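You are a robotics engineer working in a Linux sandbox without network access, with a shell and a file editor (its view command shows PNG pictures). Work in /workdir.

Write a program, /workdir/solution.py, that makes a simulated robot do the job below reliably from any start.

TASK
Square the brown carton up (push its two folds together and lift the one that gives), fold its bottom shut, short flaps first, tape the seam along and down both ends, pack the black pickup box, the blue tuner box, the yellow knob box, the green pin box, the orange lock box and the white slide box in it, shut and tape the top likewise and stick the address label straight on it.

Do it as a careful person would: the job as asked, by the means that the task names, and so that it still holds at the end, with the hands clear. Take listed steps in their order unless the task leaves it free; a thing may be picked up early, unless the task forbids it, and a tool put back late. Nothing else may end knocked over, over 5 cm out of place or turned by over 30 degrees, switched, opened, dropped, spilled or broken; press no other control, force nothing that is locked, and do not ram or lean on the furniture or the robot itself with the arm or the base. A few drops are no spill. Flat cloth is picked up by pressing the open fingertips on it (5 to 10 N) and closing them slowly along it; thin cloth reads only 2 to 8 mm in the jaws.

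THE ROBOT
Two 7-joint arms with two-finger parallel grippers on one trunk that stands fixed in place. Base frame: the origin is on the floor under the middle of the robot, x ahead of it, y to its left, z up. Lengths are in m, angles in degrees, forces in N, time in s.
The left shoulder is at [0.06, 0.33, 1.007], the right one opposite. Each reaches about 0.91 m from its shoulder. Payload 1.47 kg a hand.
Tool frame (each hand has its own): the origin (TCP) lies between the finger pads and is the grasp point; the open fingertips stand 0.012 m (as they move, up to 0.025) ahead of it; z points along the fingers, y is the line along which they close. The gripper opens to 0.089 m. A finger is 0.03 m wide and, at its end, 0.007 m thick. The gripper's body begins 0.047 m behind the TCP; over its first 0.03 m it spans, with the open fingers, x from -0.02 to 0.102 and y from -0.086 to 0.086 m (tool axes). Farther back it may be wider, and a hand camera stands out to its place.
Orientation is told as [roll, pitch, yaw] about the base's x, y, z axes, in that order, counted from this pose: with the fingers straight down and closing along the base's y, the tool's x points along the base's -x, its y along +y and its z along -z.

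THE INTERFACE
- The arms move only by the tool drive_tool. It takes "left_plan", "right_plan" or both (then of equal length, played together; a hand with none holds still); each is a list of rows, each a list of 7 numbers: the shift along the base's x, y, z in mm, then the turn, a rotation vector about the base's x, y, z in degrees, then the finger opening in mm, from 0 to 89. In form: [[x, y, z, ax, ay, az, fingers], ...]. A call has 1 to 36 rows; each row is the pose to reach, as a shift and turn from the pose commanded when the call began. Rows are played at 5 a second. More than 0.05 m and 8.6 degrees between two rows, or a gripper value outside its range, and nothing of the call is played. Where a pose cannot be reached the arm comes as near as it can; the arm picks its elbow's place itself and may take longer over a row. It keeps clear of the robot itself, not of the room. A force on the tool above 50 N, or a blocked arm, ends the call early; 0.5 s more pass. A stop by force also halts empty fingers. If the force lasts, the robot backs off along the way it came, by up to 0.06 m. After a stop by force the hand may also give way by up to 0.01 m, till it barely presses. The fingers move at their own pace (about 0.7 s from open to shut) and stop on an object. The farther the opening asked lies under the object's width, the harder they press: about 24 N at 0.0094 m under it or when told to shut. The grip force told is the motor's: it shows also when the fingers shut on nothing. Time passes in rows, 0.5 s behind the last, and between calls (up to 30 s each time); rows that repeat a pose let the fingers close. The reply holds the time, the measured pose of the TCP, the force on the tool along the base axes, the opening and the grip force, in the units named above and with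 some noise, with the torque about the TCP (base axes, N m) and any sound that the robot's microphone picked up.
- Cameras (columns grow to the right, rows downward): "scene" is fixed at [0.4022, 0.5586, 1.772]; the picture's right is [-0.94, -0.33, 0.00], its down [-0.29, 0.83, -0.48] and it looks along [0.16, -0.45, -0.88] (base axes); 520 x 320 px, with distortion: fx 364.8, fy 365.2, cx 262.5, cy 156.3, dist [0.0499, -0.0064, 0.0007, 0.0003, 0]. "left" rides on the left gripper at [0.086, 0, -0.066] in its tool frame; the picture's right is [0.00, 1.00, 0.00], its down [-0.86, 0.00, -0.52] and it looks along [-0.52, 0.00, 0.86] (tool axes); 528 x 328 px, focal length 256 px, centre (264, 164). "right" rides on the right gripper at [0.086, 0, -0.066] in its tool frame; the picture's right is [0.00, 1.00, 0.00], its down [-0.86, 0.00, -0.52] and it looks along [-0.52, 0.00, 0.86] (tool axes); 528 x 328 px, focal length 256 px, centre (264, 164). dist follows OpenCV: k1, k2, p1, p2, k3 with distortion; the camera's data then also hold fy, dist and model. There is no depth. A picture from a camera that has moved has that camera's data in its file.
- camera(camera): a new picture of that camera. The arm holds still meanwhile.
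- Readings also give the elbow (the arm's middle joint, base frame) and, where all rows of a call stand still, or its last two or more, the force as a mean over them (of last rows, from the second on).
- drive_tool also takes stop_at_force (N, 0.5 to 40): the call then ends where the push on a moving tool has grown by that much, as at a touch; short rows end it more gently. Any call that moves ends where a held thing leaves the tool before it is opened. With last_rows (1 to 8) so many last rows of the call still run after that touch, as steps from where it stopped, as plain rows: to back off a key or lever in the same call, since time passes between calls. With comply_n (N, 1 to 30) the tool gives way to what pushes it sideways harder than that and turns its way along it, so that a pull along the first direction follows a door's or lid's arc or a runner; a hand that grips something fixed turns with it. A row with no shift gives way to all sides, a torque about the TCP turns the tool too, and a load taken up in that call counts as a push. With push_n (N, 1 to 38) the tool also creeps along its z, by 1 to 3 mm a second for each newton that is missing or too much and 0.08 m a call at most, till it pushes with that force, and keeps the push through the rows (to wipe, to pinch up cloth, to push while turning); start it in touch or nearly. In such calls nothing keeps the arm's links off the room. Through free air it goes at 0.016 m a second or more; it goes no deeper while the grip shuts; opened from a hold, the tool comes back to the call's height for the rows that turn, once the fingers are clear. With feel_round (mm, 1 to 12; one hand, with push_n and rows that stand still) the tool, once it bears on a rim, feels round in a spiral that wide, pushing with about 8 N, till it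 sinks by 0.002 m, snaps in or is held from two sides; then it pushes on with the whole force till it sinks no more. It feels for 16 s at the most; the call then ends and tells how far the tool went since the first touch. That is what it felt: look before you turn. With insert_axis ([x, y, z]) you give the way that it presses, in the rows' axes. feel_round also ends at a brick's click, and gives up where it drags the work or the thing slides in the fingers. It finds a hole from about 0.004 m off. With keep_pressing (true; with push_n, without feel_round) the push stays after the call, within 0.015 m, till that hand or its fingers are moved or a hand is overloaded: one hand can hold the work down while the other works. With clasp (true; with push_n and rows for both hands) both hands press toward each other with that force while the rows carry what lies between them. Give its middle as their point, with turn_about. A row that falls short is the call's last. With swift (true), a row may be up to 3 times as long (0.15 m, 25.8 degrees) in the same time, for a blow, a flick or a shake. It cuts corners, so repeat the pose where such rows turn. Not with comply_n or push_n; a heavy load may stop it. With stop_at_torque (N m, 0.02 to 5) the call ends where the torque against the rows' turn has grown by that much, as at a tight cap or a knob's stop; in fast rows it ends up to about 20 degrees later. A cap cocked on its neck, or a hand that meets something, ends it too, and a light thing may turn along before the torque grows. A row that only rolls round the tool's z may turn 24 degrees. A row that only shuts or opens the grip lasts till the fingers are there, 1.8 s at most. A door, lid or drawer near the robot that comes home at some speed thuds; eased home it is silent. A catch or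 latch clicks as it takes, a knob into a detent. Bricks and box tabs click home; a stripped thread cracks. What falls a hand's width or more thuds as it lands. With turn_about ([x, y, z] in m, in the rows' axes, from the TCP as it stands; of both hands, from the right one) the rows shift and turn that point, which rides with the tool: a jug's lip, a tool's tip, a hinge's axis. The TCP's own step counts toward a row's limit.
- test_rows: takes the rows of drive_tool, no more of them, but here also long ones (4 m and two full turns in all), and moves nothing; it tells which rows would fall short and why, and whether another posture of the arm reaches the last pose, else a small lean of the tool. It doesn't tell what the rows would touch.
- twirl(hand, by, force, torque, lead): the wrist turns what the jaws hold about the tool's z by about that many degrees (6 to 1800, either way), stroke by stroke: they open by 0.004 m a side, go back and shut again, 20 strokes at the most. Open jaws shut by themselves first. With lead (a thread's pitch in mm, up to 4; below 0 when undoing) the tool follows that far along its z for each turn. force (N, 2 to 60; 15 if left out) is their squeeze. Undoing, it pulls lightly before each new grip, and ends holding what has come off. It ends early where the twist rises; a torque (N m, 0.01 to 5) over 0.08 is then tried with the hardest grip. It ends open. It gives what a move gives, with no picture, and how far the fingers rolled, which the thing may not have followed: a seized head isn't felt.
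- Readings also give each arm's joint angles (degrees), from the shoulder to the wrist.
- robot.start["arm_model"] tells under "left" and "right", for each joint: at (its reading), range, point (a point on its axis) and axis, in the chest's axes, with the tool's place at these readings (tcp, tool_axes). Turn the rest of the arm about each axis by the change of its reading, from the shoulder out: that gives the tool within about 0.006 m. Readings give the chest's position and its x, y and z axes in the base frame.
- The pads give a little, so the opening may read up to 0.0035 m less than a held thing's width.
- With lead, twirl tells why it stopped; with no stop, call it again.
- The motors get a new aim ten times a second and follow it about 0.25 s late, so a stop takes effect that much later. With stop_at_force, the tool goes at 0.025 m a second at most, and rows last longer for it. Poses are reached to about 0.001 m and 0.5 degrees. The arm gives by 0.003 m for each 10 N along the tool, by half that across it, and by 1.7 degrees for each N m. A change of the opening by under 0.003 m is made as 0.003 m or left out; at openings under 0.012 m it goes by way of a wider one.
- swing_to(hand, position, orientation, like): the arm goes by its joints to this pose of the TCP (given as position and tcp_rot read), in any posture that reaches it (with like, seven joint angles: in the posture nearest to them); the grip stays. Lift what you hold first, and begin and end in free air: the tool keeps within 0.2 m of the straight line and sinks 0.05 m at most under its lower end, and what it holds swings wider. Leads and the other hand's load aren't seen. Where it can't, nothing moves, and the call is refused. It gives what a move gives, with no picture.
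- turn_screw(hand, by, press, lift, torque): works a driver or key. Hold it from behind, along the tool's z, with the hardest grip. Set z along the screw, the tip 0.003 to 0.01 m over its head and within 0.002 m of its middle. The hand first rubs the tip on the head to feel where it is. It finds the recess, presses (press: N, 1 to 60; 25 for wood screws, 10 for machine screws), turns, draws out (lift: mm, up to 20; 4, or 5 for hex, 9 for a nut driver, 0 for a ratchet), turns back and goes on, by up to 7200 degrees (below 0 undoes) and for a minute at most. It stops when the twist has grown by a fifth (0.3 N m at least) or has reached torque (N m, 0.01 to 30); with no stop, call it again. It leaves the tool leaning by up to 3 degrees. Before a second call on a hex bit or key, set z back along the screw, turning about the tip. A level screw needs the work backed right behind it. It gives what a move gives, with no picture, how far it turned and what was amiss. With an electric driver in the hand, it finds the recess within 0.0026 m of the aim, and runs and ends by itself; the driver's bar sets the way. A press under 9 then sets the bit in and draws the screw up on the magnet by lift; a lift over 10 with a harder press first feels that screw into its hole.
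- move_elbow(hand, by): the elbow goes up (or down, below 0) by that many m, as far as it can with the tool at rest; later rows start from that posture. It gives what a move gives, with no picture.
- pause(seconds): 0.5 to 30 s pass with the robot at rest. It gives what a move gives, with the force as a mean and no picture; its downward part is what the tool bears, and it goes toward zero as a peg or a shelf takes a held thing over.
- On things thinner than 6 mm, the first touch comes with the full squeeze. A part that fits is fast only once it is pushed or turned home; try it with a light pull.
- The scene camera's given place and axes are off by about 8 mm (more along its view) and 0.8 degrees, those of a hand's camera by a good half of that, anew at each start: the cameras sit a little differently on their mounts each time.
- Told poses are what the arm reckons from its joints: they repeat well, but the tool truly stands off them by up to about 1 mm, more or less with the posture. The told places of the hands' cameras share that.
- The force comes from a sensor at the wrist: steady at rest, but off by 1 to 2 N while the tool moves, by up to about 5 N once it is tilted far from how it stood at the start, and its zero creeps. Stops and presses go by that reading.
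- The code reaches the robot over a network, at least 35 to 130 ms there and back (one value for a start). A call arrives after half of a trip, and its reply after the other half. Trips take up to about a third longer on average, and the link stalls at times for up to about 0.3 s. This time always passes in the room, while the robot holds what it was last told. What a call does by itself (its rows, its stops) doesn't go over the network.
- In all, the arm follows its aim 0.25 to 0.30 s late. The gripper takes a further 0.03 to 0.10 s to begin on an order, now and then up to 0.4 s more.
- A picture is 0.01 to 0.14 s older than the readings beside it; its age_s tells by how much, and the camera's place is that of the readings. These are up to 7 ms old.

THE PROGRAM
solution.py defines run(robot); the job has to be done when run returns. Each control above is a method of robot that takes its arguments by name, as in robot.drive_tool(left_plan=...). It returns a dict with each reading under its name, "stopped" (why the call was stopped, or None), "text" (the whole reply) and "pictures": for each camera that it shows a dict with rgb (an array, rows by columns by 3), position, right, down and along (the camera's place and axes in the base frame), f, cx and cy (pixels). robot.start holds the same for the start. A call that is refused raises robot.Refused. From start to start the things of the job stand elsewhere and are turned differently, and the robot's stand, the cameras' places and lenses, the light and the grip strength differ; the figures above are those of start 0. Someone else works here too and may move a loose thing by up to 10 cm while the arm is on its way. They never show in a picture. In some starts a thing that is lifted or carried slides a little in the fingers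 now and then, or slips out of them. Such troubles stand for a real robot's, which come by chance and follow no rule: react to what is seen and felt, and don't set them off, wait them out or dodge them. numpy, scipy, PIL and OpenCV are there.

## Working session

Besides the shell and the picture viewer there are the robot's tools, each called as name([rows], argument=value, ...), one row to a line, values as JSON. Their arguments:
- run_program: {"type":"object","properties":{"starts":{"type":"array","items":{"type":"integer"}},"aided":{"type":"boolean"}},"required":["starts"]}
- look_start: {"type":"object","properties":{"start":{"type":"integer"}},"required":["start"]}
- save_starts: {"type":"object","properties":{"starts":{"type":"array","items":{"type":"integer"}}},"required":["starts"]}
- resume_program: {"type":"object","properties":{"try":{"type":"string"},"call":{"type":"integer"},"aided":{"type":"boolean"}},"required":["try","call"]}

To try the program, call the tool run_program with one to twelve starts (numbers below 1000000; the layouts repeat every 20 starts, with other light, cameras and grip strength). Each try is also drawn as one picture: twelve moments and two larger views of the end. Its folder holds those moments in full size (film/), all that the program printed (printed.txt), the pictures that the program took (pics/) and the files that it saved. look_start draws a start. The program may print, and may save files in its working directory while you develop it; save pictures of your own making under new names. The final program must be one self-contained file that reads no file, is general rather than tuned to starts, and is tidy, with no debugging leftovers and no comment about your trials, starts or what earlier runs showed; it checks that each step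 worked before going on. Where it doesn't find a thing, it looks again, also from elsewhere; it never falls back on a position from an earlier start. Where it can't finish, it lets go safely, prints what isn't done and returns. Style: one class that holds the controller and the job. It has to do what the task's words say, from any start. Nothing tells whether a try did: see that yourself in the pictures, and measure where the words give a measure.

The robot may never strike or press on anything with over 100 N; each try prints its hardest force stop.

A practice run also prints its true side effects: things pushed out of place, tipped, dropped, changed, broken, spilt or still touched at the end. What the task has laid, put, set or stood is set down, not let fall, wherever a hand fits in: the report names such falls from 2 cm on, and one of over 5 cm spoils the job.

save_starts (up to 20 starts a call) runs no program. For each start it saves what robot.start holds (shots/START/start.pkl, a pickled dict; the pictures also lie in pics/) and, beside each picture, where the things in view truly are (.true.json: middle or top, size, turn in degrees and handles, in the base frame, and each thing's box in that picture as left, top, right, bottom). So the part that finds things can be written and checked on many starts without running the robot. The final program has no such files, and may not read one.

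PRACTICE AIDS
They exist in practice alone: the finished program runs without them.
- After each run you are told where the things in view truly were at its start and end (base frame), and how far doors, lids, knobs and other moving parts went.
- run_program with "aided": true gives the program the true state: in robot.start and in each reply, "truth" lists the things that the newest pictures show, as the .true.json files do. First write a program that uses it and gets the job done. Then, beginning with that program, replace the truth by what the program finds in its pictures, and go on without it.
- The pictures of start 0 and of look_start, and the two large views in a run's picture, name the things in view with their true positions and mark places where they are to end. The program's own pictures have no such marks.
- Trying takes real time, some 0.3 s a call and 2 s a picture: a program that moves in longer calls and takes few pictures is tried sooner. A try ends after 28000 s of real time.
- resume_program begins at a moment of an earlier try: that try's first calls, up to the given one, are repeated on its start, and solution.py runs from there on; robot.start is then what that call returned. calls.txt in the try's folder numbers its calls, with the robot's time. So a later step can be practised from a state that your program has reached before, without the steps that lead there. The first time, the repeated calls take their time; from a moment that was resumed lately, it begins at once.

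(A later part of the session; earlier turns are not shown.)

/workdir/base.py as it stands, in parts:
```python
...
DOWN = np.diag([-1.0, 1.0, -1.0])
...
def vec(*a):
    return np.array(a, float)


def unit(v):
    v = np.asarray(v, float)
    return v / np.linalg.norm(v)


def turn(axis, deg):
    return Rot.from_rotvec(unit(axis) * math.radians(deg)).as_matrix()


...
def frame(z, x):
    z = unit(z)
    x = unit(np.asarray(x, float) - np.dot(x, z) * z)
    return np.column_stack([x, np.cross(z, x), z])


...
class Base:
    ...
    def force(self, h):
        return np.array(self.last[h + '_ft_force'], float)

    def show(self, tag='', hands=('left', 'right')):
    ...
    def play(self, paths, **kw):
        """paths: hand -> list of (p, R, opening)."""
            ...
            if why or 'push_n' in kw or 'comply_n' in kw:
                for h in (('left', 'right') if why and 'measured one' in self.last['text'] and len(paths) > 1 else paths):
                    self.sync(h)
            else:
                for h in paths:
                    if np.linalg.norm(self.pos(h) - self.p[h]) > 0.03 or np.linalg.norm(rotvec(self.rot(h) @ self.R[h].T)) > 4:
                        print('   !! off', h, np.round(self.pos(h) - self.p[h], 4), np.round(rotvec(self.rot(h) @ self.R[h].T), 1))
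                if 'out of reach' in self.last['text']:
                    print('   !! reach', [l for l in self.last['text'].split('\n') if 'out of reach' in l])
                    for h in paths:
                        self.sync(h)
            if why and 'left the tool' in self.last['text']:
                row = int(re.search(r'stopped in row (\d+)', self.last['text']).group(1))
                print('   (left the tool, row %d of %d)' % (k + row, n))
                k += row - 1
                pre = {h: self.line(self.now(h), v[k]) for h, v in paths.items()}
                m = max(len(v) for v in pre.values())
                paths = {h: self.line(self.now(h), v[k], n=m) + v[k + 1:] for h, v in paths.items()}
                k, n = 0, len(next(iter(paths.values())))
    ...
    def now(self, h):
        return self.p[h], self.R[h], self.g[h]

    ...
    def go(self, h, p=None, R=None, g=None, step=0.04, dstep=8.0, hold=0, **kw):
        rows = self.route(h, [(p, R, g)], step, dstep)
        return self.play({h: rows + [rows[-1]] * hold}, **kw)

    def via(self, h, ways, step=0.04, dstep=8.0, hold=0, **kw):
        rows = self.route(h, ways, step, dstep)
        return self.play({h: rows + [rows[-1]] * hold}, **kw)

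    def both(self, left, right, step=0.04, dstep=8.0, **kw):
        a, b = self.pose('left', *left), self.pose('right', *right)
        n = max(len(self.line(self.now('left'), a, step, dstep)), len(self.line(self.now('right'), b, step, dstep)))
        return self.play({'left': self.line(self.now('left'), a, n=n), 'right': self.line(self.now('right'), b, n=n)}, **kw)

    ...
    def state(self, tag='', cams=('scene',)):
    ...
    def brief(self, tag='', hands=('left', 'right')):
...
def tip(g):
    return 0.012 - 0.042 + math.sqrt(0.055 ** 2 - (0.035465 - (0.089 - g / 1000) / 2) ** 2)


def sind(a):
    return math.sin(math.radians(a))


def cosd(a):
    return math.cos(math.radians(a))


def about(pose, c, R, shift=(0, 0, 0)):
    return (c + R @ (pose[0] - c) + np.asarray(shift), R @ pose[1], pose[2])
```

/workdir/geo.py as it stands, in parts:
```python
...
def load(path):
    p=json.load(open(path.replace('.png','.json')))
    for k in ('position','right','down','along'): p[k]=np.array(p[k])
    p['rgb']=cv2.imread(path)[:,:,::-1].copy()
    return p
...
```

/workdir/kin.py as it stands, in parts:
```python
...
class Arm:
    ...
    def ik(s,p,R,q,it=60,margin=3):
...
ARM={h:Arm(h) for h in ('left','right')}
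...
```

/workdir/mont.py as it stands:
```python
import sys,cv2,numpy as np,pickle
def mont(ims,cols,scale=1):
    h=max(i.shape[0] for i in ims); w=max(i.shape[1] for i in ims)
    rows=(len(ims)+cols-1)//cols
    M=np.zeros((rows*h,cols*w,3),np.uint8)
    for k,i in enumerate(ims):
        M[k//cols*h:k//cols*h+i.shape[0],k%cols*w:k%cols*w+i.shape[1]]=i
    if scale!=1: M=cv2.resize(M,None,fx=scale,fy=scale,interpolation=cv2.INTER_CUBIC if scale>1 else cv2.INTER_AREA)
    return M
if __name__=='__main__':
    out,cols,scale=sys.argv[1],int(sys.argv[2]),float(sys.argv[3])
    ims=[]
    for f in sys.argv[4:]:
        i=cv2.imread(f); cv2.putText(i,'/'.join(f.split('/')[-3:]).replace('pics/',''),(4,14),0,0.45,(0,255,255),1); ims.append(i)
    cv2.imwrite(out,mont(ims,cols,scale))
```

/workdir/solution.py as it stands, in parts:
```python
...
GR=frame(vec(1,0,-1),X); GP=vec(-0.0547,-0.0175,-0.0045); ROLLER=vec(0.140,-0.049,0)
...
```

View /workdir/v/m.png

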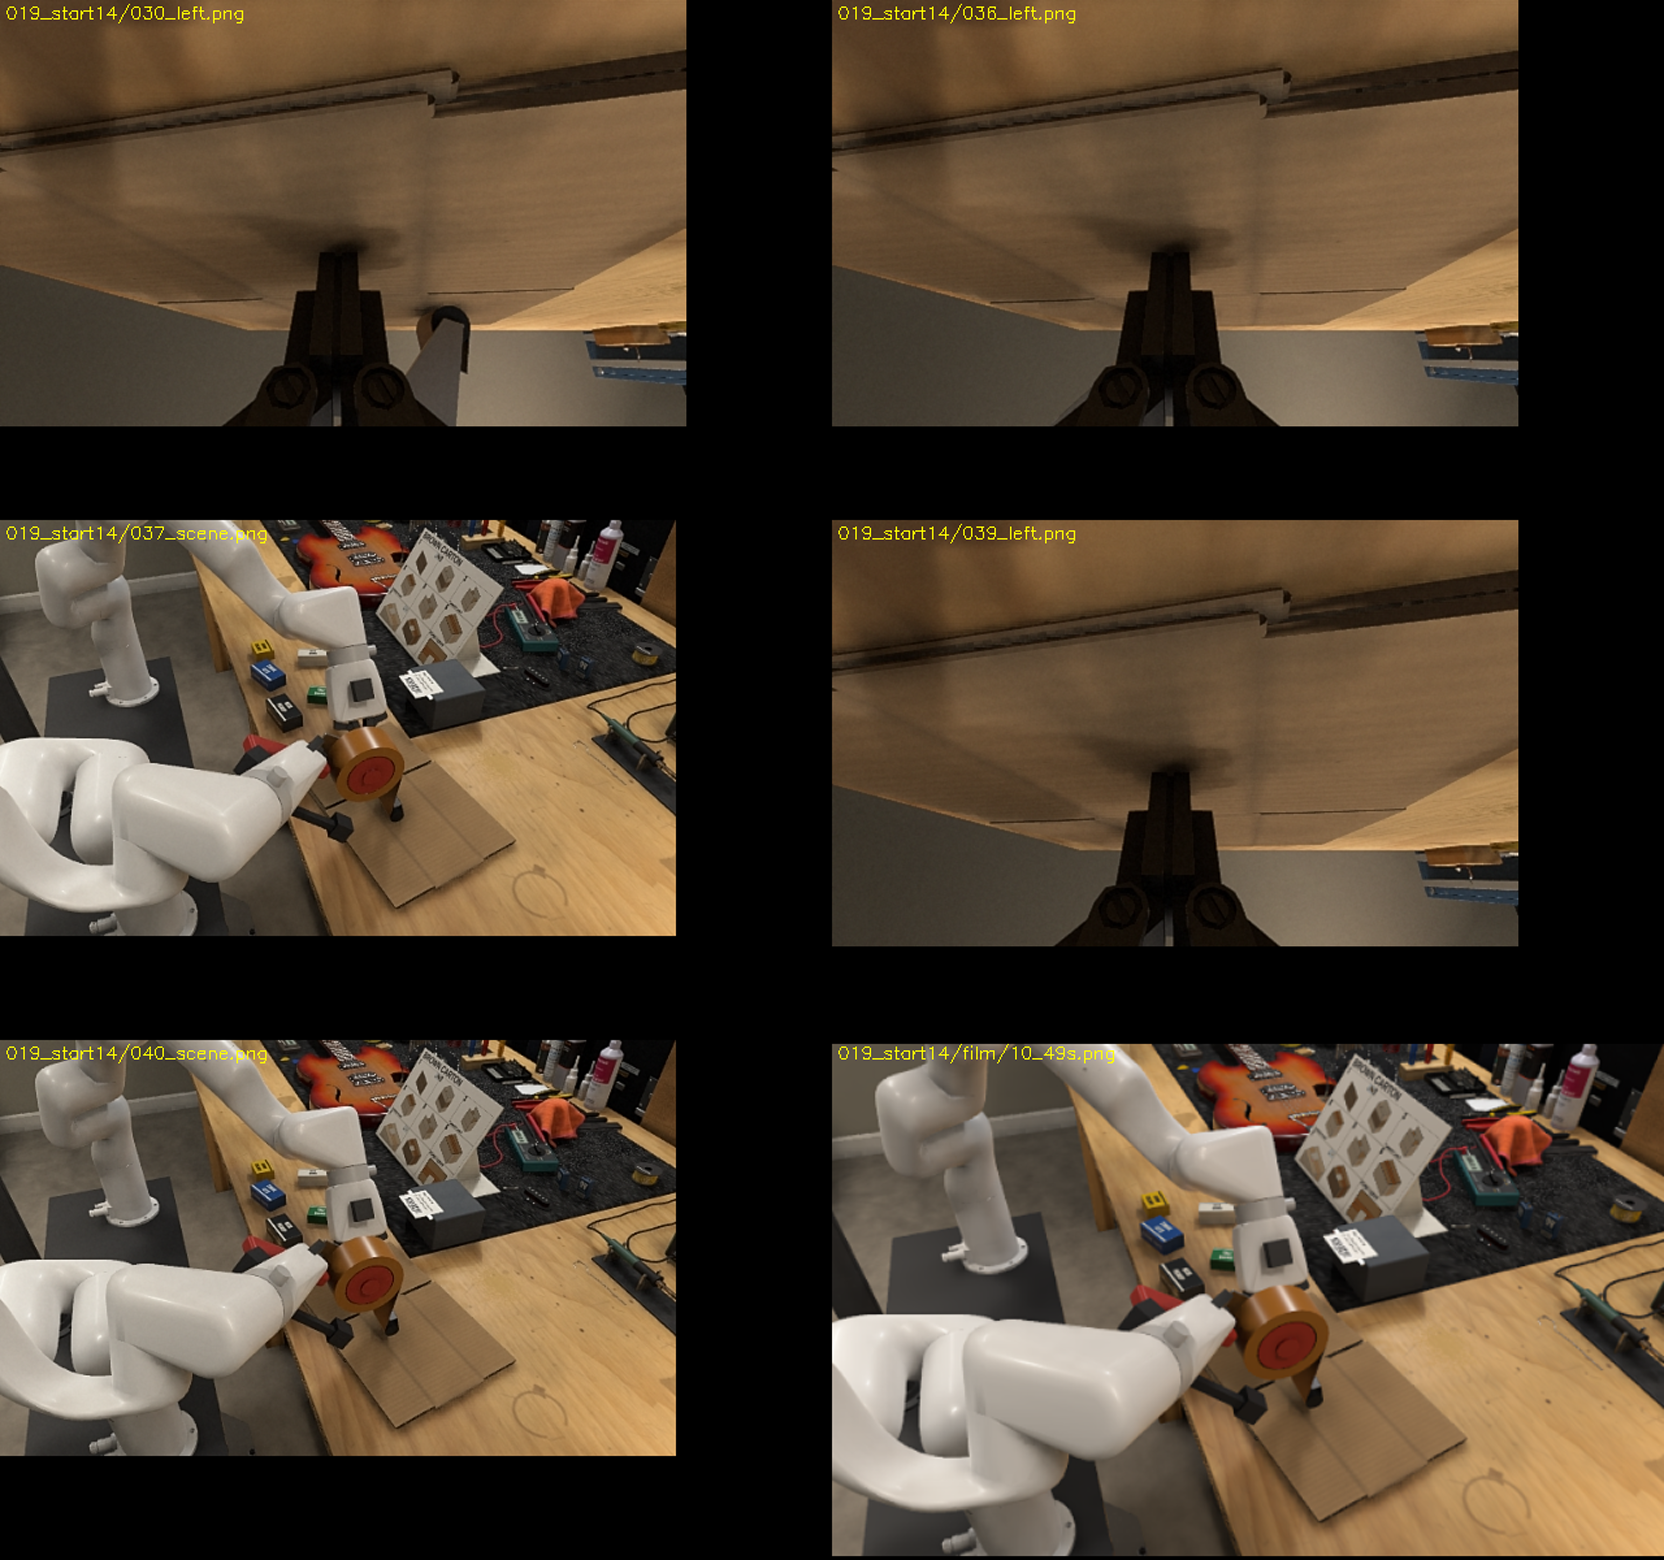

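```bash
cd /workdir
cat > /tmp/r.py <<'EOF'
import sys; sys.path.insert(0,'/workdir')
from kin import *
import json,glob
A=ARM['left']
print(A.rng.tolist())
for z in (0.87,0.95,1.0,1.06,1.12,1.2):
    out=[]
    for tilt in (0,10,20,30,45):
        q=A.at.copy(); best=0
        dirn=unit(vec(1,-1,0))
        for r in np.arange(0.4,0.95,0.005):
            p=vec(0.06,0.33,z)+dirn*r; R=frame(sind(tilt)*dirn-cosd(tilt)*Z,-dirn)
            q,e=A.ik(p,R,q)
            if e<1e-3: best=r
            elif best: break
        out.append(round(best,3))
    print(z,out)
for i in range(20):
    T={}
    for f in glob.glob(f'shots/{i}/pics/*.true.json'):
        for t in json.load(open(f))['things']: T[t['name']]=t
    c=T.get('brown carton'); l=T.get('address label'); g=T.get('red tape gun')
    bx=[(t['centre'][0],t['centre'][1]) for n,t in T.items() if n.endswith('box')]
    bx.sort(key=lambda p:p[1])
    s=''
    if c:
        u=turn(Z,c['yaw'])@X; lf=np.array(c['centre'])-0.105*u; s='%.3f'%np.hypot(lf[0]-0.06,lf[1]-0.33)
    print(i,l and l['centre'][:2],c and (c['centre'][:2],c['yaw']),s,g and (g['centre'][:2],g['yaw']),bx[:2],bx[-1])
EOF
python3 /tmp/r.py
```

```text
[[-175.0, 175.0], [-116.0, 118.0], [-175.0, 175.0], [-3.0, 181.0], [-175.0, 175.0], [-95.0, 178.0], [-175.0, 175.0]]
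0.87 [np.float64(0.59), np.float64(0.63), np.float64(0.67), np.float64(0.705), np.float64(0.68)]
0.95 [np.float64(0.58), np.float64(0.625), np.float64(0.665), np.float64(0.7), np.float64(0.87)]
1.0 [np.float64(0.575), np.float64(0.615), np.float64(0.66), np.float64(0.695), np.float64(0.74)]
1.06 [np.float64(0.56), np.float64(0.605), np.float64(0.65), np.float64(0.69), np.float64(0.735)]
1.12 [np.float64(0.535), np.float64(0.585), np.float64(0.63), np.float64(0.675), np.float64(0.725)]
1.2 [np.float64(0.495), np.float64(0.545), np.float64(0.595), np.float64(0.645), np.float64(0.705)]
0 [0.72, 0.039] ([0.517, -0.08], -62.0) 0.517 None [(0.532, 0.122), (0.621, 0.158)] (0.467, 0.383)
1 [0.77, -0.061] ([0.585, -0.18], -55.0) 0.629 None [(0.51, 0.008), (0.631, 0.015)] (0.564, 0.252)
2 [0.72, -0.011] ([0.555, -0.11], -90.0) 0.598 None [(0.623, 0.046), (0.548, 0.08)] (0.57, 0.286)
3 [0.77, 0.039] ([0.573, -0.103], -73.0) 0.586 None [(0.59, 0.092), (0.674, 0.124)] (0.674, 0.35)
4 [0.62, -0.111] ([0.415, -0.218], -70.0) 0.551 None [(0.533, -0.01), (0.353, -0.003)] (0.505, 0.215)
5 [0.82, -0.061] ([0.655, -0.18], -87.0) 0.715 None [(0.542, 0.05), (0.637, 0.062)] (0.587, 0.297)
6 [0.82, -0.011] ([0.654, -0.138], -74.0) 0.674 None [(0.561, 0.086), (0.646, 0.101)] (0.643, 0.296)
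7 [0.62, -0.061] ([0.395, -0.191], -87.0) 0.531 None [(0.434, 0.005), (0.523, 0.013)] (0.423, 0.243)
8 [0.77, -0.011] ([0.576, -0.131], -90.0) 0.627 None [(0.589, 0.029), (0.505, 0.079)] (0.634, 0.27)
9 [0.82, -0.061] ([0.618, -0.158], -90.0) 0.677 None [(0.737, -0.005), (0.546, 0.061)] (0.744, 0.24)
10 [0.67, -0.061] ([0.505, -0.16], -90.0) 0.588 None [(0.572, -0.019), (0.42, 0.045)] (0.408, 0.169)
11 [0.77, -0.161] ([0.609, -0.307], -73.0) 0.746 None [(0.653, -0.102), (0.533, -0.079)] (0.556, 0.146)
12 [0.77, -0.161] ([0.594, -0.297], -81.0) 0.736 None [(0.597, -0.107), (0.519, -0.087)] (0.649, 0.091)
13 [0.67, -0.111] ([0.485, -0.227], -86.0) 0.616 None [(0.392, -0.038), (0.493, -0.022)] (0.522, 0.17)
14 [0.62, -0.111] ([0.464, -0.237], -79.0) 0.602 None [(0.36, -0.028), (0.451, 0.009)] (0.375, 0.217)
15 [0.72, -0.111] ([0.551, -0.226], -83.0) 0.658 None [(0.551, -0.019), (0.627, -0.015)] (0.624, 0.162)
16 [0.67, -0.011] ([0.472, -0.083], -88.0) 0.512 None [(0.586, 0.069), (0.396, 0.118)] (0.518, 0.287)
17 [0.67, -0.111] ([0.459, -0.167], -75.0) 0.543 None [(0.582, 0.003), (0.411, 0.06)] (0.452, 0.202)
18 [0.72, -0.061] ([0.555, -0.16], -90.0) 0.627 None [(0.548, 0.03), (0.451, 0.033)] (0.466, 0.244)
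19 [0.62, -0.011] ([0.432, -0.105], -68.0) 0.474 None [(0.52, 0.08), (0.367, 0.112)] (0.398, 0.319)
```

```bash
cd /workdir && cat > /tmp/r.py <<'EOF'
import sys; sys.path.insert(0,'/workdir')
from kin import *
for h,sg in (('left',1),('right',-1)):
  A=ARM[h]; A.rng[6]=[-1000,1000]
  print(h,np.round(A.pt,3).tolist(),np.round(A.ax,2).tolist()[:2])
  for az in (-45,0,30):
   for z in (0.87,1.0,1.06,1.2):
    out=[]
    for tilt in (0,10,20,30,45):
        q=A.at.copy(); best=0
        dirn=turn(Z,az*sg)@X
        for r in np.arange(0.4,0.95,0.01):
            p=vec(0.06,0.33*sg,z)+dirn*r; R=frame(sind(tilt)*dirn-cosd(tilt)*Z,-dirn)
            q,e=A.ik(p,R,q,margin=1)
            if e<1e-3: best=r
            elif best: break
        out.append(float(round(best,3)))
    print(az,z,out)
EOF
python3 /tmp/r.py
```

```text
left [[0.06, 0.33, 1.007], [0.06, 0.33, 1.007], [-0.023, 0.432, 1.269], [0.016, 0.406, 1.291], [0.284, 0.227, 1.432], [0.284, 0.227, 1.432], [0.346, 0.183, 1.335]] [[0.0, 0.0, -1.0], [0.77, 0.64, 0.0]]
-45 0.87 [0.71, 0.76, 0.8, 0.83, 0.87]
-45 1.0 [0.68, 0.72, 0.77, 0.81, 0.86]
-45 1.06 [0.65, 0.7, 0.75, 0.79, 0.85]
-45 1.2 [0.55, 0.61, 0.66, 0.72, 0.79]
0 0.87 [0.71, 0.76, 0.8, 0.83, 0.87]
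0 1.0 [0.68, 0.72, 0.77, 0.81, 0.86]
0 1.06 [0.65, 0.7, 0.75, 0.79, 0.85]
0 1.2 [0.55, 0.61, 0.66, 0.72, 0.79]
30 0.87 [0.71, 0.76, 0.8, 0.83, 0.87]
30 1.0 [0.68, 0.72, 0.77, 0.81, 0.86]
30 1.06 [0.65, 0.7, 0.75, 0.79, 0.85]
30 1.2 [0.55, 0.61, 0.66, 0.72, 0.79]
right [[0.06, -0.33, 1.007], [0.06, -0.33, 1.007], [0.004, -0.396, 1.287], [0.044, -0.366, 1.302], [0.319, -0.151, 1.342], [0.319, -0.151, 1.342], [0.378, -0.104, 1.244]] [[0.0, 0.0, 1.0], [-0.76, 0.65, 0.0]]
-45 0.87 [0.71, 0.76, 0.8, 0.83, 0.87]
-45 1.0 [0.68, 0.72, 0.77, 0.81, 0.86]
-45 1.06 [0.65, 0.7, 0.75, 0.79, 0.85]
-45 1.2 [0.55, 0.61, 0.66, 0.72, 0.79]
0 0.87 [0.71, 0.76, 0.8, 0.83, 0.87]
0 1.0 [0.68, 0.72, 0.77, 0.81, 0.86]
0 1.06 [0.65, 0.7, 0.75, 0.79, 0.85]
0 1.2 [0.55, 0.61, 0.66, 0.72, 0.79]
30 0.87 [0.71, 0.76, 0.8, 0.83, 0.87]
30 1.0 [0.68, 0.72, 0.77, 0.81, 0.86]
30 1.06 [0.65, 0.7, 0.75, 0.79, 0.85]
30 1.2 [0.55, 0.61, 0.66, 0.72, 0.79]
```

```bash
cd /workdir && cat > steps.py <<'EOF'
from base import *
TOP=0.85
def square(b,c,u):
    a=np.cross(Z,u)
    RL=lambda t: frame(sind(t)*u-cosd(t)*Z,u); RR=frame(-Z,-u)
    L=lambda s,z,t: (c+s*u+z*Z-RL(t)@vec(-0.015,0,tip(0))-u*0.03*cosd(t),RL(t),0)
    Rr=lambda s,z: (c+s*u+z*Z-RR@vec(0.015,0,tip(0)),RR,0)
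    b.both(L(-0.115,0.06,2),Rr(0.25,0.06))
    b.both(L(-0.115,0.01,2),Rr(0.255,0.004),step=0.02)
    b.both(L(-0.106,0.0015,2),Rr(0.244,0.002),step=0.003)
    d=0
    for k in range(5):
        f=np.dot(b.force('right'),u)
        if f>32: break
        d+=(34-f)*0.00055
        b.both(L(-0.105+d,0.0015+0.05*d,2),Rr(0.245-d,0.002-0.1*d),step=0.004)
    def rows(th):
        p=d*np.interp(th,[12,35],[1,0]); tl=np.interp(th,[35,85],[2,52])
        lift=0.03*(sind(tl)-sind(2))
        al=math.degrees(math.asin(lift/0.21))
        s=0.105+0.14*cosd(th-al); z=0.14*sind(th-al)
        return L(-0.105+p,0.0015+0.05*p,tl),Rr(s-p,0.002-0.1*p+max(0,z-0.005))
    r=[rows(t) for t in [4,6,8,10,12,15,18,21,25,30,35,*np.arange(40,106,5),*np.arange(100,39,-5)]]
    b.play({'left':[x[0] for x in r],'right':[x[1] for x in r]})
    b.both((b.p['left']-u*0.02,),(b.p['right']+u*0.02,))
    b.both((b.p['left']+Z*0.12-a*0.03,),(b.p['right']+Z*0.15,))
def az(d): return turn(Z,d)@X
EOF
cat > solution.py <<'EOF'
import sys; sys.path.insert(0,'/workdir')
from steps import *
def run(robot):
    b=Base(robot)
    T={t['name']:t for t in robot.start['truth']}
    c=np.array(T['brown carton']['centre']); c[2]=TOP; u=az(T['brown carton']['yaw'])
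    square(b,c,u)
    b.go('right',(0.35,-0.55,1.15))
    T=b.state('sq',('scene','left'))
    c=np.array(T['brown carton']['centre']); u=az(T['brown carton']['yaw']); a=np.cross(Z,u); th=T['brown carton left wall']['now']
    e=cosd(th)*u+sind(th)*Z
    f=c+0.14*e-a*0.08
    psi=30
    z=cosd(psi)*a+sind(psi)*u; R=frame(z,u)
    p=f-u*0.075-a*0.012
    b.via('left',[(p-z*0.08+Z*0.08,None,50),(p-z*0.08+Z*0.03,R,50),(p-z*0.06,R,50)]); b.show('',['left'])
    b.go('left',p,step=0.02); b.go('left',g=0,hold=2); b.show('pinched',['left'])
    mid=c+0.07*e; P0=b.now('left')
    C=vec(0.47,-0.29,TOP+0.1135); u2=az(-45); a2=np.cross(Z,u2)
    yaw=-45-T['brown carton']['yaw']
    b.go('left',p+Z*0.07)
    rows=[about(P0,mid,turn(Z,yaw*t)@turn(u,-90*t if np.dot(turn(u,90)@a,Z)>0 else 90*t),Z*0.07+(C+Z*0.02-mid-Z*0.07)*t) for t in np.linspace(0,1,16)[1:]]
    b.play({'left':rows}); b.show('',['left'])
    b.go('left',b.p['left']-Z*0.019,step=0.005); T=b.state('down')
    th=T['brown carton left wall']['now']
    E=lambda t: cosd(t)*u2+sind(t)*a2
    back=b.p['left']+0.075*u2
    RR=frame(-cosd(25)*Z-sind(25)*u2,u2)
    front=lambda t: back-0.14*E(t)+0.08*u2
    b.via('right',[(front(th)-RR[:,2]*0.08+u2*0.05,turn(Z,-150)@DOWN,40),(front(th)-RR[:,2]*0.06,RR),(front(th),)]); b.go('right',g=0,hold=2); b.show('pinch2')
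    for t0,t1 in ((th,90),(90,120),(120,135),(135,148),(148,90)):
        b.play({'right':[(front(t),RR,0) for t in np.linspace(t0,t1,int(abs(t1-t0)/5)+2)[1:]]}); b.brief('shear %d'%t1); b.state('')
    b.go('right',g=40,hold=2); b.go('right',b.p['right']-RR[:,2]*0.08); b.state('free')
EOF
```

```text
(no output)
```

run_program(starts=[14], aided=true)

```text
start 14: the program ran to its end; ended at 58 s after 34 calls; force stops 1, the hardest at 52 N; side effects: sh carton back bottom is still touched; picture: runs/020_start14/film.png
truly, at the start (base frame, m): brown carton middle [0.464, -0.237, 0.852], turned -79.0 degrees; black pickup box middle [0.36, -0.028, 0.866], turned -79.0 degrees; brown carton inside top [0.425, -0.244, 0.923], turned -79.0 degrees; blue tuner box middle [0.362, 0.112, 0.865], turned -70.0 degrees; yellow knob box middle [0.375, 0.217, 0.863], turned 93.0 degrees; green pin box middle [0.451, 0.009, 0.861], turned 152.0 degrees; orange lock box middle [0.543, 0.042, 0.863], turned -96.0 degrees; white slide box middle [0.478, 0.148, 0.865], turned 162.0 degrees; address label middle [0.62, -0.111, 0.932], turned -90.0 degrees; brown carton left bottom flap middle [0.381, -0.217, 0.858], turned to 0.0 degrees (shut 90.0, open 0.0); brown carton front bottom flap middle [0.384, -0.252, 0.852], turned to 0.0 degrees (shut 90.0, open 0.0); brown carton left wall middle [0.457, -0.203, 0.858], turned to 2.0 degrees (shut 90.0, open 0.0); brown carton back bottom flap middle [0.41, -0.39, 0.861], turned to 0.0 degrees (shut 90.0, open 0.0); brown carton left top flap middle [0.533, -0.188, 0.858], turned to 0.0 degrees (shut 90.0, open 0.0); brown carton back wall middle [0.49, -0.375, 0.861], turned to 178.0 degrees (shut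 90.0, open 0.0); brown carton right bottom flap middle [0.42, -0.423, 0.854], turned to -0.0 degrees (shut 90.0, open 0.0)
truly, at the end (base frame, m): brown carton middle [0.437, -0.213, 0.883], turned -67.0 degrees; black pickup box middle [0.36, -0.028, 0.866], turned -79.0 degrees; blue tuner box middle [0.362, 0.112, 0.865], turned -70.0 degrees; yellow knob box middle [0.375, 0.217, 0.863], turned 93.0 degrees; green pin box middle [0.451, 0.009, 0.861], turned 152.0 degrees; orange lock box middle [0.543, 0.042, 0.863], turned -96.0 degrees; white slide box middle [0.478, 0.148, 0.865], turned 162.0 degrees; address label middle [0.62, -0.111, 0.932], turned -90.0 degrees; brown carton back bottom flap middle [0.458, -0.358, 0.935], turned to -81.4 degrees (shut 90.0, open 0.0); brown carton front bottom flap middle [0.366, -0.244, 0.905], turned to 0.1 degrees (shut 90.0, open 0.0); brown carton left bottom flap middle [0.357, -0.21, 0.911], turned to 0.0 degrees (shut 90.0, open 0.0); brown carton left wall middle [0.425, -0.18, 0.89], turned to 2.0 degrees (shut 90.0, open 0.0); brown carton back wall middle [0.494, -0.341, 0.888], turned to 178.0 degrees (shut 90.0, open 0.0); brown carton right bottom flap middle [0.438, -0.404, 0.901], turned to -0.0 degrees (shut 90.0, open 0.0); brown carton right wall middle [0.507, -0.374, 0.881], turned to 2.0 degrees (shut 90.0, open 0.0); brown carton left top flap middle [0.494, -0.151, 0.87], turned to -1.5 degrees (shut 90.0, open 0.0)
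truly, parts that move: brown carton left bottom flap turns from 90 (shut) to 0 (open) degrees: 0 at the start, 0 to 0 on the way, 0 at the end; brown carton front bottom flap turns from 90 (shut) to 0 (open) degrees: 0 at the start, 0 to 0.1 on the way, 0.1 at the end; brown carton left wall turns from 90 (shut) to 0 (open) degrees: 2 at the start, 2 to 50.3 on the way, 2 at the end; brown carton back bottom flap turns from 90 (shut) to 0 (open) degrees: 0 at the start, -83.7 to 0.1 on the way, -81.4 at the end; brown carton left top flap turns from 90 (shut) to 0 (open) degrees: 0 at the start, -1.5 to 0 on the way, -1.5 at the end; brown carton back wall turns from 90 (shut) to 0 (open) degrees: 178 at the start, 129.7 to 178 on the way, 178 at the end; brown carton right bottom flap turns from 90 (shut) to 0 (open) degrees: -0 at the start, -0 to -0 on the way, -0 at the end; brown carton right wall turns from 90 (shut) to 0 (open) degrees: 2 at the start, 2 to 50.3 on the way, 2 at the end
 3.1] T=[0.04, -0.42, 0.02] w=0.0164 gf=24.5 q=[69.9, 32.9, -3.1, 81.1, -21.5, 50.7, -6.2]
   !! off left [-0.0814 -0.047  -0.0172] [ 35.3 -53.8 -21.7]
   !! reach ['left hand out of reach, approached as far as the arm can: row 5 (row 5: the arm is stretched; short by 0.006 m and 3.0 degrees)']
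[] t=33.6 stop=None
   l p=[0.4055, -0.287, 1.0583] rot=[4.5, 12.1, 108.5] F=[-0.6, 0.4, 2.6] T=[0.32, -0.42, -0.12] w=0.0084 gf=24.9 q=[56.8, 55.4, 6.9, 21.5, 1.1, 92.4, -11.7]
   left hand out of reach, approached as far as the arm can: row 5 (row 5: the arm is stretched; short by 0.006 m and 3.0 degrees)
<down> t=35.1 carton None yaw None tilt None | fbf=0 bbf=-50 lbf=0 rbf=-0 lw=2 bw=178 rw=2 ftf=4
[pinch2] t=42.4 stop=None
   l p=[0.4291, -0.2741, 0.9821] rot=[9.9, 11.3, 114.7] F=[-0.7, 0.7, 0.2] T=[-0.07, -0.18, 0.01] w=0.004 gf=22.7 q=[50.9, 44.5, 7.7, 53.7, 6.5, 72.6, -11.8]
   r p=[0.4178, -0.3287, 1.0635] rot=[-3.9, -23.8, 132.6] F=[-0.5, -0.4, 0.3] T=[0.05, -0.12, -0.06] w=0.0 gf=20.5 q=[81.2, 38.0, -116.5, 109.0, 40.5, 113.3, 8.7]
   stops so far: 1, the hardest at 52 N
[shear 90] t=46.7 l: p=[0.4293, -0.2741, 0.9821] F=[-0.2, 0.5, 0.8] r: p=[0.4155, -0.4955, 1.0402] F=[-0.8, -0.5, -0.4] stops so far: 1, the hardest at 52 N
<> t=46.7 carton [0.437, -0.213, 0.883] yaw -67.0 tilt 16 | bbf=-82 fbf=0 lbf=0 lw=2 bw=178 rbf=-0 rw=2
[shear 120] t=48.8 l: p=[0.4293, -0.2741, 0.9821] F=[-0.2, 0.6, 0.5] r: p=[0.4777, -0.5321, 1.0395] F=[-0.6, 0.0, -0.1] stops so far: 1, the hardest at 52 N
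<> t=48.8 carton [0.437, -0.213, 0.883] yaw -67.0 tilt 16 | bbf=-82 fbf=0 lbf=0 lw=2 bw=178 rbf=-0 rw=2
[shear 135] t=50.3 l: p=[0.4293, -0.2741, 0.9821] F=[0.1, 0.5, 0.5] r: p=[0.5141, -0.5364, 1.0394] F=[-0.8, -0.6, -0.6] stops so far: 1, the hardest at 52 N
<> t=50.3 carton [0.437, -0.213, 0.883] yaw -67.0 tilt 16 | bbf=-82 fbf=0 lbf=0 lw=2 bw=178 rbf=-0 rw=2
[shear 148] t=51.7 l: p=[0.4293, -0.2741, 0.9821] F=[-0.3, 0.4, 0.7] r: p=[0.5451, -0.5326, 1.0398] F=[-0.5, -0.5, -0.6] stops so far: 1, the hardest at 52 N
<> t=51.7 carton [0.437, -0.213, 0.883] yaw -67.0 tilt 16 | bbf=-82 fbf=0 lbf=0 lw=2 bw=178 rbf=-0 rw=2
[shear 90] t=54.8 l: p=[0.4293, -0.2742, 0.982] F=[0.0, 0.4, 0.2] r: p=[0.4149, -0.495, 1.0394] F=[-1.1, -0.2, -0.6] stops so far: 1, the hardest at 52 N
<> t=54.8 carton [0.437, -0.213, 0.883] yaw -67.0 tilt 16 | bbf=-82 fbf=0 lbf=0 lw=2 bw=178 rbf=-0 rw=2
<free> t=57.9 carton [0.437, -0.213, 0.883] yaw -67.0 tilt 16 | bbf=-81 fbf=0 lbf=0 lw=2 bw=178 rbf=-0 rw=2
```

```bash
cd /workdir && head -12 runs/020_start14/printed.txt | cut -c1-330; cat runs/020_start14/calls.txt | head -12 | tr '\n' ';'; python3 mont.py v/m.png 2 1 runs/020_start14/film/0[1-4]*
```

```text
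<sq> t=25.0 carton [0.463, -0.239, 0.852] yaw -79.0 tilt 0 | lw=42 lbf=0 ltf=0 fbf=0 ftf=0 bw=138 bbf=0 btf=0
   !! off left [-0.0186  0.0062  0.0678] [ 0.5 68.5 13.6]
   !! reach ['left hand out of reach, approached as far as the arm can: row 9 (row 9: the arm would meet the other arm; short by 0.004 m and 8.0 degrees)']
[] t=27.7 stop=None
   l p=[0.3027, -0.2585, 1.0144] rot=[-22.0, 10.1, 93.3] F=[-0.6, -0.4, 0.1] T=[0.05, -0.06, 0.04] w=0.0504 gf=0.0 q=[72.5, 20.3, 1.2, 88.6, -23.2, 58.3, -1.1]
   left hand out of reach, approached as far as the arm can: row 9 (row 9: the arm would meet the other arm; short by 0.004 m and 8.0 degrees)
[pinched] t=30.9 stop=None
   l p=[0.3765, -0.2856, 0.9493] rot=[-22.9, 10.2, 92.7] F=[-3.6, -1.4, 3.1] T=[0.04, -0.42, 0.02] w=0.0164 gf=24.5 q=[69.9, 32.9, -3.1, 81.1, -21.5, 50.7, -6.2]
   !! off left [-0.0814 -0.047  -0.0172] [ 35.3 -53.8 -21.7]
   !! reach ['left hand out of reach, approached as far as the arm can: row 5 (row 5: the arm is stretched; short by 0.006 m and 3.0 degrees)']
[] t=33.6 stop=None
   l p=[0.4055, -0.287, 1.0583] rot=[4.5, 12.1, 108.5] F=[-0.6, 0.4, 2.6] T=[0.32, -0.42, -0.12] w=0.0084 gf=24.9 q=[56.8, 55.4, 6.9, 21.5, 1.1, 92.4, -11.7]
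1 4.0 s drive_tool;2 6.1 s drive_tool;3 7.9 s drive_tool;4 9.5 s drive_tool;5 10.4 s drive_tool;6 18.2 s drive_tool;7 19.2 s drive_tool;8 20.2 s drive_tool;9 22.6 s drive_tool;10 25.0 s drive_tool;11 25.1 s camera;12 25.2 s camera;
```

View /workdir/v/m.png

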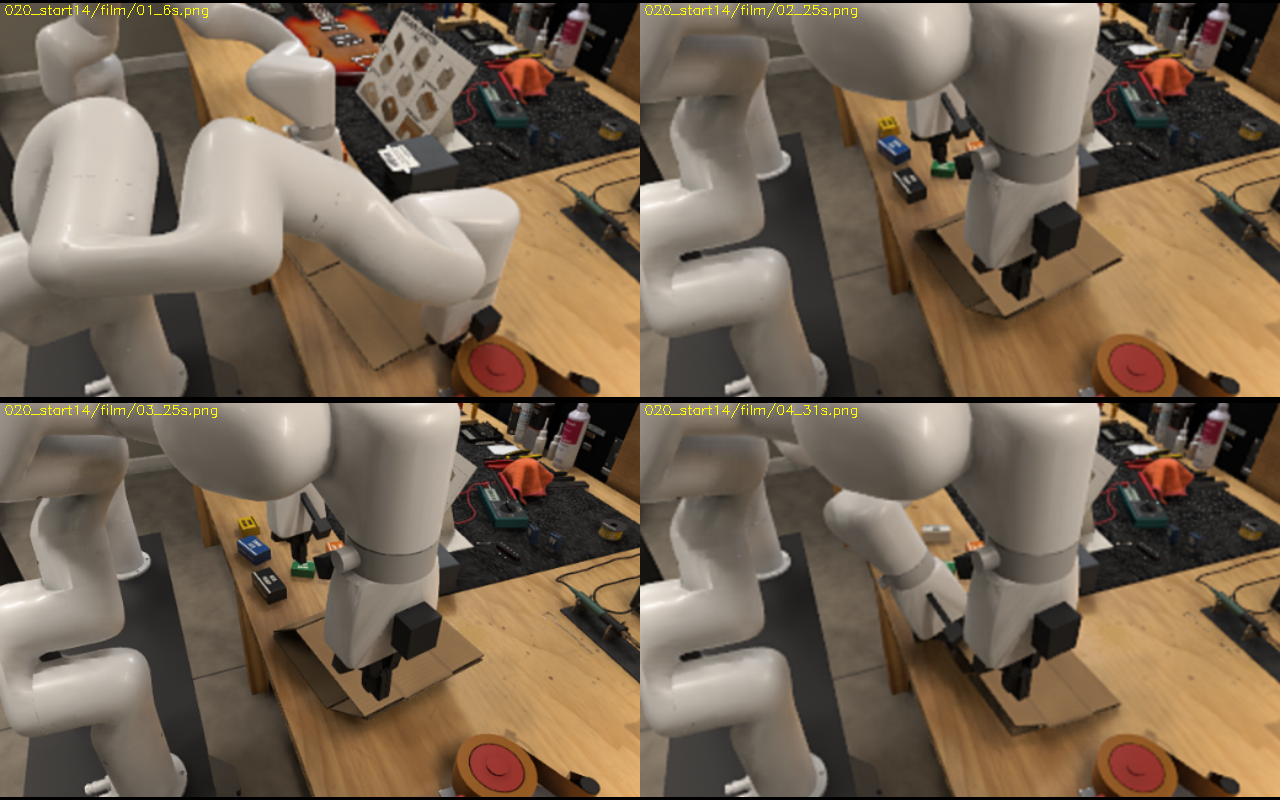

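```bash
cd /workdir && python3 - <<'EOF'
s=open('base.py').read()
s=s.replace("""                    print('   !! reach', [l for l in self.last['text'].split('\\n') if 'out of reach' in l])
""","""                    self.show('reach')
                    raise SystemError('reach')
""")
s=s.replace("""            if why:
                break
""","""            if why and 'stop_at_force' not in kw and 'stop_at_torque' not in kw:
                self.show('stop')
                raise SystemError('stop')
            if why:
                break
""")
open('base.py','w').write(s)
s=open('solution.py').read()
s=s.replace("""    T={t['name']:t for t in robot.start['truth']}
    c=np.array(T['brown carton']['centre']); c[2]=TOP; u=az(T['brown carton']['yaw'])
    square(b,c,u)
    b.go('right',(0.35,-0.55,1.15))
""","""    b.go('right',(0.3,-0.75,1.15))
""")
open('solution.py','w').write(s)
EOF
```

```text
(no output)
```

resume_program(try="runs/020_start14", call=9, aided=true)

```text
start 14: the program crashed; ended at 53 s after 17 calls; force stops 0; side effects: sh carton back bottom is still touched; sh carton front bottom is still touched; sh carton left bottom is still touched; sh carton right bottom is still touched; picture: runs/021_start14/film.png
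truly, at the start (base frame, m): brown carton middle [0.464, -0.237, 0.852], turned -79.0 degrees; black pickup box middle [0.36, -0.028, 0.866], turned -79.0 degrees; brown carton inside top [0.425, -0.244, 0.923], turned -79.0 degrees; blue tuner box middle [0.362, 0.112, 0.865], turned -70.0 degrees; yellow knob box middle [0.375, 0.217, 0.863], turned 93.0 degrees; green pin box middle [0.451, 0.009, 0.861], turned 152.0 degrees; orange lock box middle [0.543, 0.042, 0.863], turned -96.0 degrees; white slide box middle [0.478, 0.148, 0.865], turned 162.0 degrees; address label middle [0.62, -0.111, 0.932], turned -90.0 degrees; brown carton left bottom flap middle [0.381, -0.217, 0.858], turned to 0.0 degrees (shut 90.0, open 0.0); brown carton front bottom flap middle [0.384, -0.252, 0.852], turned to 0.0 degrees (shut 90.0, open 0.0); brown carton left wall middle [0.457, -0.203, 0.858], turned to 2.0 degrees (shut 90.0, open 0.0); brown carton back bottom flap middle [0.41, -0.39, 0.861], turned to 0.0 degrees (shut 90.0, open 0.0); brown carton left top flap middle [0.533, -0.188, 0.858], turned to 0.0 degrees (shut 90.0, open 0.0); brown carton back wall middle [0.49, -0.375, 0.861], turned to 178.0 degrees (shut 90.0, open 0.0); brown carton right bottom flap middle [0.42, -0.423, 0.854], turned to -0.0 degrees (shut 90.0, open 0.0)
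truly, at the end (base frame, m): brown carton middle [0.526, -0.434, 0.966], turned -44.0 degrees; black pickup box middle [0.36, -0.028, 0.866], turned -79.0 degrees; blue tuner box middle [0.362, 0.112, 0.865], turned -70.0 degrees; yellow knob box middle [0.375, 0.217, 0.863], turned 93.0 degrees; green pin box middle [0.451, 0.009, 0.861], turned 152.0 degrees; orange lock box middle [0.543, 0.042, 0.863], turned -96.0 degrees; white slide box middle [0.478, 0.148, 0.865], turned 162.0 degrees; address label middle [0.62, -0.111, 0.932], turned -90.0 degrees; brown carton left bottom flap middle [0.452, -0.289, 1.044], turned to -7.7 degrees (shut 90.0, open 0.0); brown carton right bottom flap middle [0.617, -0.437, 1.043], turned to -9.4 degrees (shut 90.0, open 0.0); brown carton back bottom flap middle [0.542, -0.292, 1.048], turned to 0.3 degrees (shut 90.0, open 0.0); brown carton front bottom flap middle [0.526, -0.434, 1.048], turned to 0.3 degrees (shut 90.0, open 0.0); brown carton right wall middle [0.611, -0.436, 0.966], turned to 128.4 degrees (shut 90.0, open 0.0); brown carton left wall middle [0.457, -0.29, 0.966], turned to 128.4 degrees (shut 90.0, open 0.0); brown carton back wall middle [0.543, -0.292, 0.966], turned to 51.6 degrees (shut 90.0, open 0.0); brown carton right top flap middle [0.611, -0.437, 0.889], turned to -0.0 degrees (shut 90.0, open 0.0)
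truly, parts that move: brown carton left bottom flap turns from 90 (shut) to 0 (open) degrees: 0 at the start, -7.7 to 0 on the way, -7.7 at the end; brown carton front bottom flap turns from 90 (shut) to 0 (open) degrees: 0 at the start, 0 to 0.4 on the way, 0.3 at the end; brown carton left wall turns from 90 (shut) to 0 (open) degrees: 2 at the start, 2 to 128.4 on the way, 128.4 at the end; brown carton back bottom flap turns from 90 (shut) to 0 (open) degrees: 0 at the start, -2.2 to 0.5 on the way, 0.3 at the end; brown carton left top flap turns from 90 (shut) to 0 (open) degrees: 0 at the start, 0 to 0 on the way, 0 at the end; brown carton back wall turns from 90 (shut) to 0 (open) degrees: 178 at the start, 51.6 to 178 on the way, 51.6 at the end; brown carton right bottom flap turns from 90 (shut) to 0 (open) degrees: -0 at the start, -9.4 to -0 on the way, -9.4 at the end; brown carton right wall turns from 90 (shut) to 0 (open) degrees: 2 at the start, 2 to 128.4 on the way, 128.4 at the end
=[0.3211, -0.2648, 0.9473] rot=[-90.1, 0.2, 71.3] F=[-0.6, 0.2, 0.7] T=[0.04, 0.11, 0.03] w=0.0504 gf=0.0 q=[98.5, 33.2, -16.0, 108.8, -104.1, 69.0, 55.7]
[pinched] t=33.5 stop=None
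   l p=[0.3774, -0.2841, 0.9475] rot=[-90.1, 0.0, 71.2] F=[-0.4, -0.5, 1.4] T=[0.1, 0.12, 0.03] w=0.0036 gf=22.2 q=[92.7, 37.7, -17.4, 101.6, -107.4, 63.1, 55.0]
[] t=38.3 stop=None
   l p=[0.4863, -0.2404, 1.0759] rot=[-0.4, 30.1, 134.9] F=[-0.9, 0.1, -0.9] T=[0.04, -0.12, 0.05] w=0.0036 gf=22.2 q=[50.8, 25.4, 4.9, 76.8, -9.7, 48.5, 14.3]
<down> t=39.7 carton None yaw None tilt None | bbf=0 lbf=0 fbf=0 bw=134 lw=46 btf=-0 ltf=0 ftf=1
[pinch2] t=46.7 stop=None
   l p=[0.4871, -0.2398, 1.0601] rot=[-0.3, 30.0, 135.1] F=[0.0, 0.5, 3.8] T=[0.18, 0.0, 0.12] w=0.0036 gf=21.8 q=[50.6, 25.6, 4.8, 79.2, -9.9, 46.0, 14.7]
   r p=[0.4558, -0.3531, 1.0566] rot=[0.3, -25.0, 135.0] F=[-1.9, -0.4, -0.2] T=[0.01, -0.05, 0.03] w=0.0036 gf=21.6 q=[59.7, 46.3, -104.7, 95.8, 44.5, 121.5, 0.1]
[shear 90] t=49.1 l: p=[0.4871, -0.2397, 1.06] F=[0.8, -0.3, 3.9] r: p=[0.4969, -0.4502, 1.0566] F=[-2.1, -0.4, 0.2] 
<> t=49.1 carton [0.44, -0.394, 0.967] yaw -44.0 tilt 90 | bbf=0 rbf=-0 lbf=0 fbf=0 rw=89 bw=91 lw=89
[shear 120] t=51.4 l: p=[0.4872, -0.2396, 1.06] F=[1.0, -0.2, 3.4] r: p=[0.5594, -0.4859, 1.0567] F=[-2.4, -0.1, -0.3] 
<> t=51.4 carton [0.503, -0.43, 0.967] yaw -44.0 tilt 90 | rbf=-7 lbf=-6 bbf=0 fbf=0 rw=119 lw=119 bw=61 rtf=-0
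[reach] t=53.0 stop=None
   l p=[0.4874, -0.2396, 1.0597] rot=[-0.2, 30.2, 135.5] F=[0.9, -0.2, 3.7] T=[0.09, 0.05, 0.25] w=0.0036 gf=22.3 q=[50.7, 25.5, 4.7, 79.4, -10.0, 45.8, 15.1]
   r p=[0.5831, -0.49, 1.0565] rot=[0.2, -25.3, 135.4] F=[-3.2, 0.6, 1.3] T=[0.16, 0.08, 0.22] w=0.0036 gf=22.4 q=[-12.3, 56.8, -56.4, 20.9, 55.9, 134.7, 18.1]
   right hand out of reach, approached as far as the arm can: row 4 (row 4: the arm is stretched; short by 0.011 m and 0.0 degrees)
Traceback (most recent call last):
  File "solution.py", line 29, in run
    b.play({'right':[(front(t),RR,0) for t in np.linspace(t0,t1,int(abs(t1-t0)/5)+2)[1:]]}); b.brief('shear %d'%t1); b.state('')
    ~~~~~~^^^^^^^^^^^^^^^^^^^^^^^^^^^^^^^^^^^^^^^^^^^^^^^^^^^^^^^^^^^^^^^^^^^^^^^^^^^^^^^^^
  File "/workdir/base.py", line 98, in play
    raise SystemError('reach')
SystemError: reach
```

```bash
cd /workdir && cat > solution.py <<'EOF'
import sys; sys.path.insert(0,'/workdir')
from steps import *
def run(robot):
    b=Base(robot)
    b.go('right',(0.3,-0.75,1.15))
    T=b.state('sq',('scene','left'))
    c=np.array(T['brown carton']['centre']); u=az(T['brown carton']['yaw']); a=np.cross(Z,u); th=T['brown carton left wall']['now']
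    e=cosd(th)*u+sind(th)*Z
    f=c+0.14*e-a*0.08
    psi=30; sl=0.045; sr=0.05
    z=cosd(psi)*a+sind(psi)*u; R=frame(z,u)
    p=f-u*sl-a*0.02
    b.via('left',[(p-z*0.08+Z*0.08,None,50),(p-z*0.08+Z*0.03,R,50),(p-z*0.06,R,50)])
    b.go('left',p,step=0.02); b.go('left',g=0,hold=2)
    mid=c+0.07*e; P0=b.now('left')
    C=vec(0.47,-0.29,TOP+0.1135); u2=az(-55); a2=np.cross(Z,u2)
    yaw=-55-T['brown carton']['yaw']
    b.go('left',p+Z*0.07)
    rows=[about(P0,mid,turn(Z,yaw*t)@turn(u,-90*t if np.dot(turn(u,90)@a,Z)>0 else 90*t),Z*0.07+(C+Z*0.02-mid-Z*0.07)*t) for t in np.linspace(0,1,16)[1:]]
    b.play({'left':rows}); T=b.state('up')
    th=T['brown carton left wall']['now']
    E=lambda t: cosd(t)*u2+sind(t)*a2
    mid=b.p['left']+sl*u2-0.07*E(th)
    RR=frame(-cosd(20)*Z-sind(20)*u2,u2); RL=b.R['left']
    front=lambda t: mid-0.07*E(t)+sr*u2
    back=lambda t: mid+0.07*E(t)-sl*u2
    b.via('right',[(front(th)-RR[:,2]*0.08+u2*0.05,turn(Z,-150)@DOWN,40),(front(th)-RR[:,2]*0.06,RR),(front(th),)]); b.go('right',g=0,hold=2); b.show('pinch2')
    for t0,t1 in ((th,90),(90,120),(120,135),(135,148),(148,90)):
        ts=np.linspace(t0,t1,int(abs(t1-t0)/5)+2)[1:]
        b.play({'right':[(front(t),RR,0) for t in ts],'left':[(back(t),RL,0) for t in ts]}); b.brief('shear %d'%t1); b.state('')
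    b.go('right',g=40,hold=2); b.go('right',b.p['right']-RR[:,2]*0.08); b.state('free')
EOF
```

```text
(no output)
```

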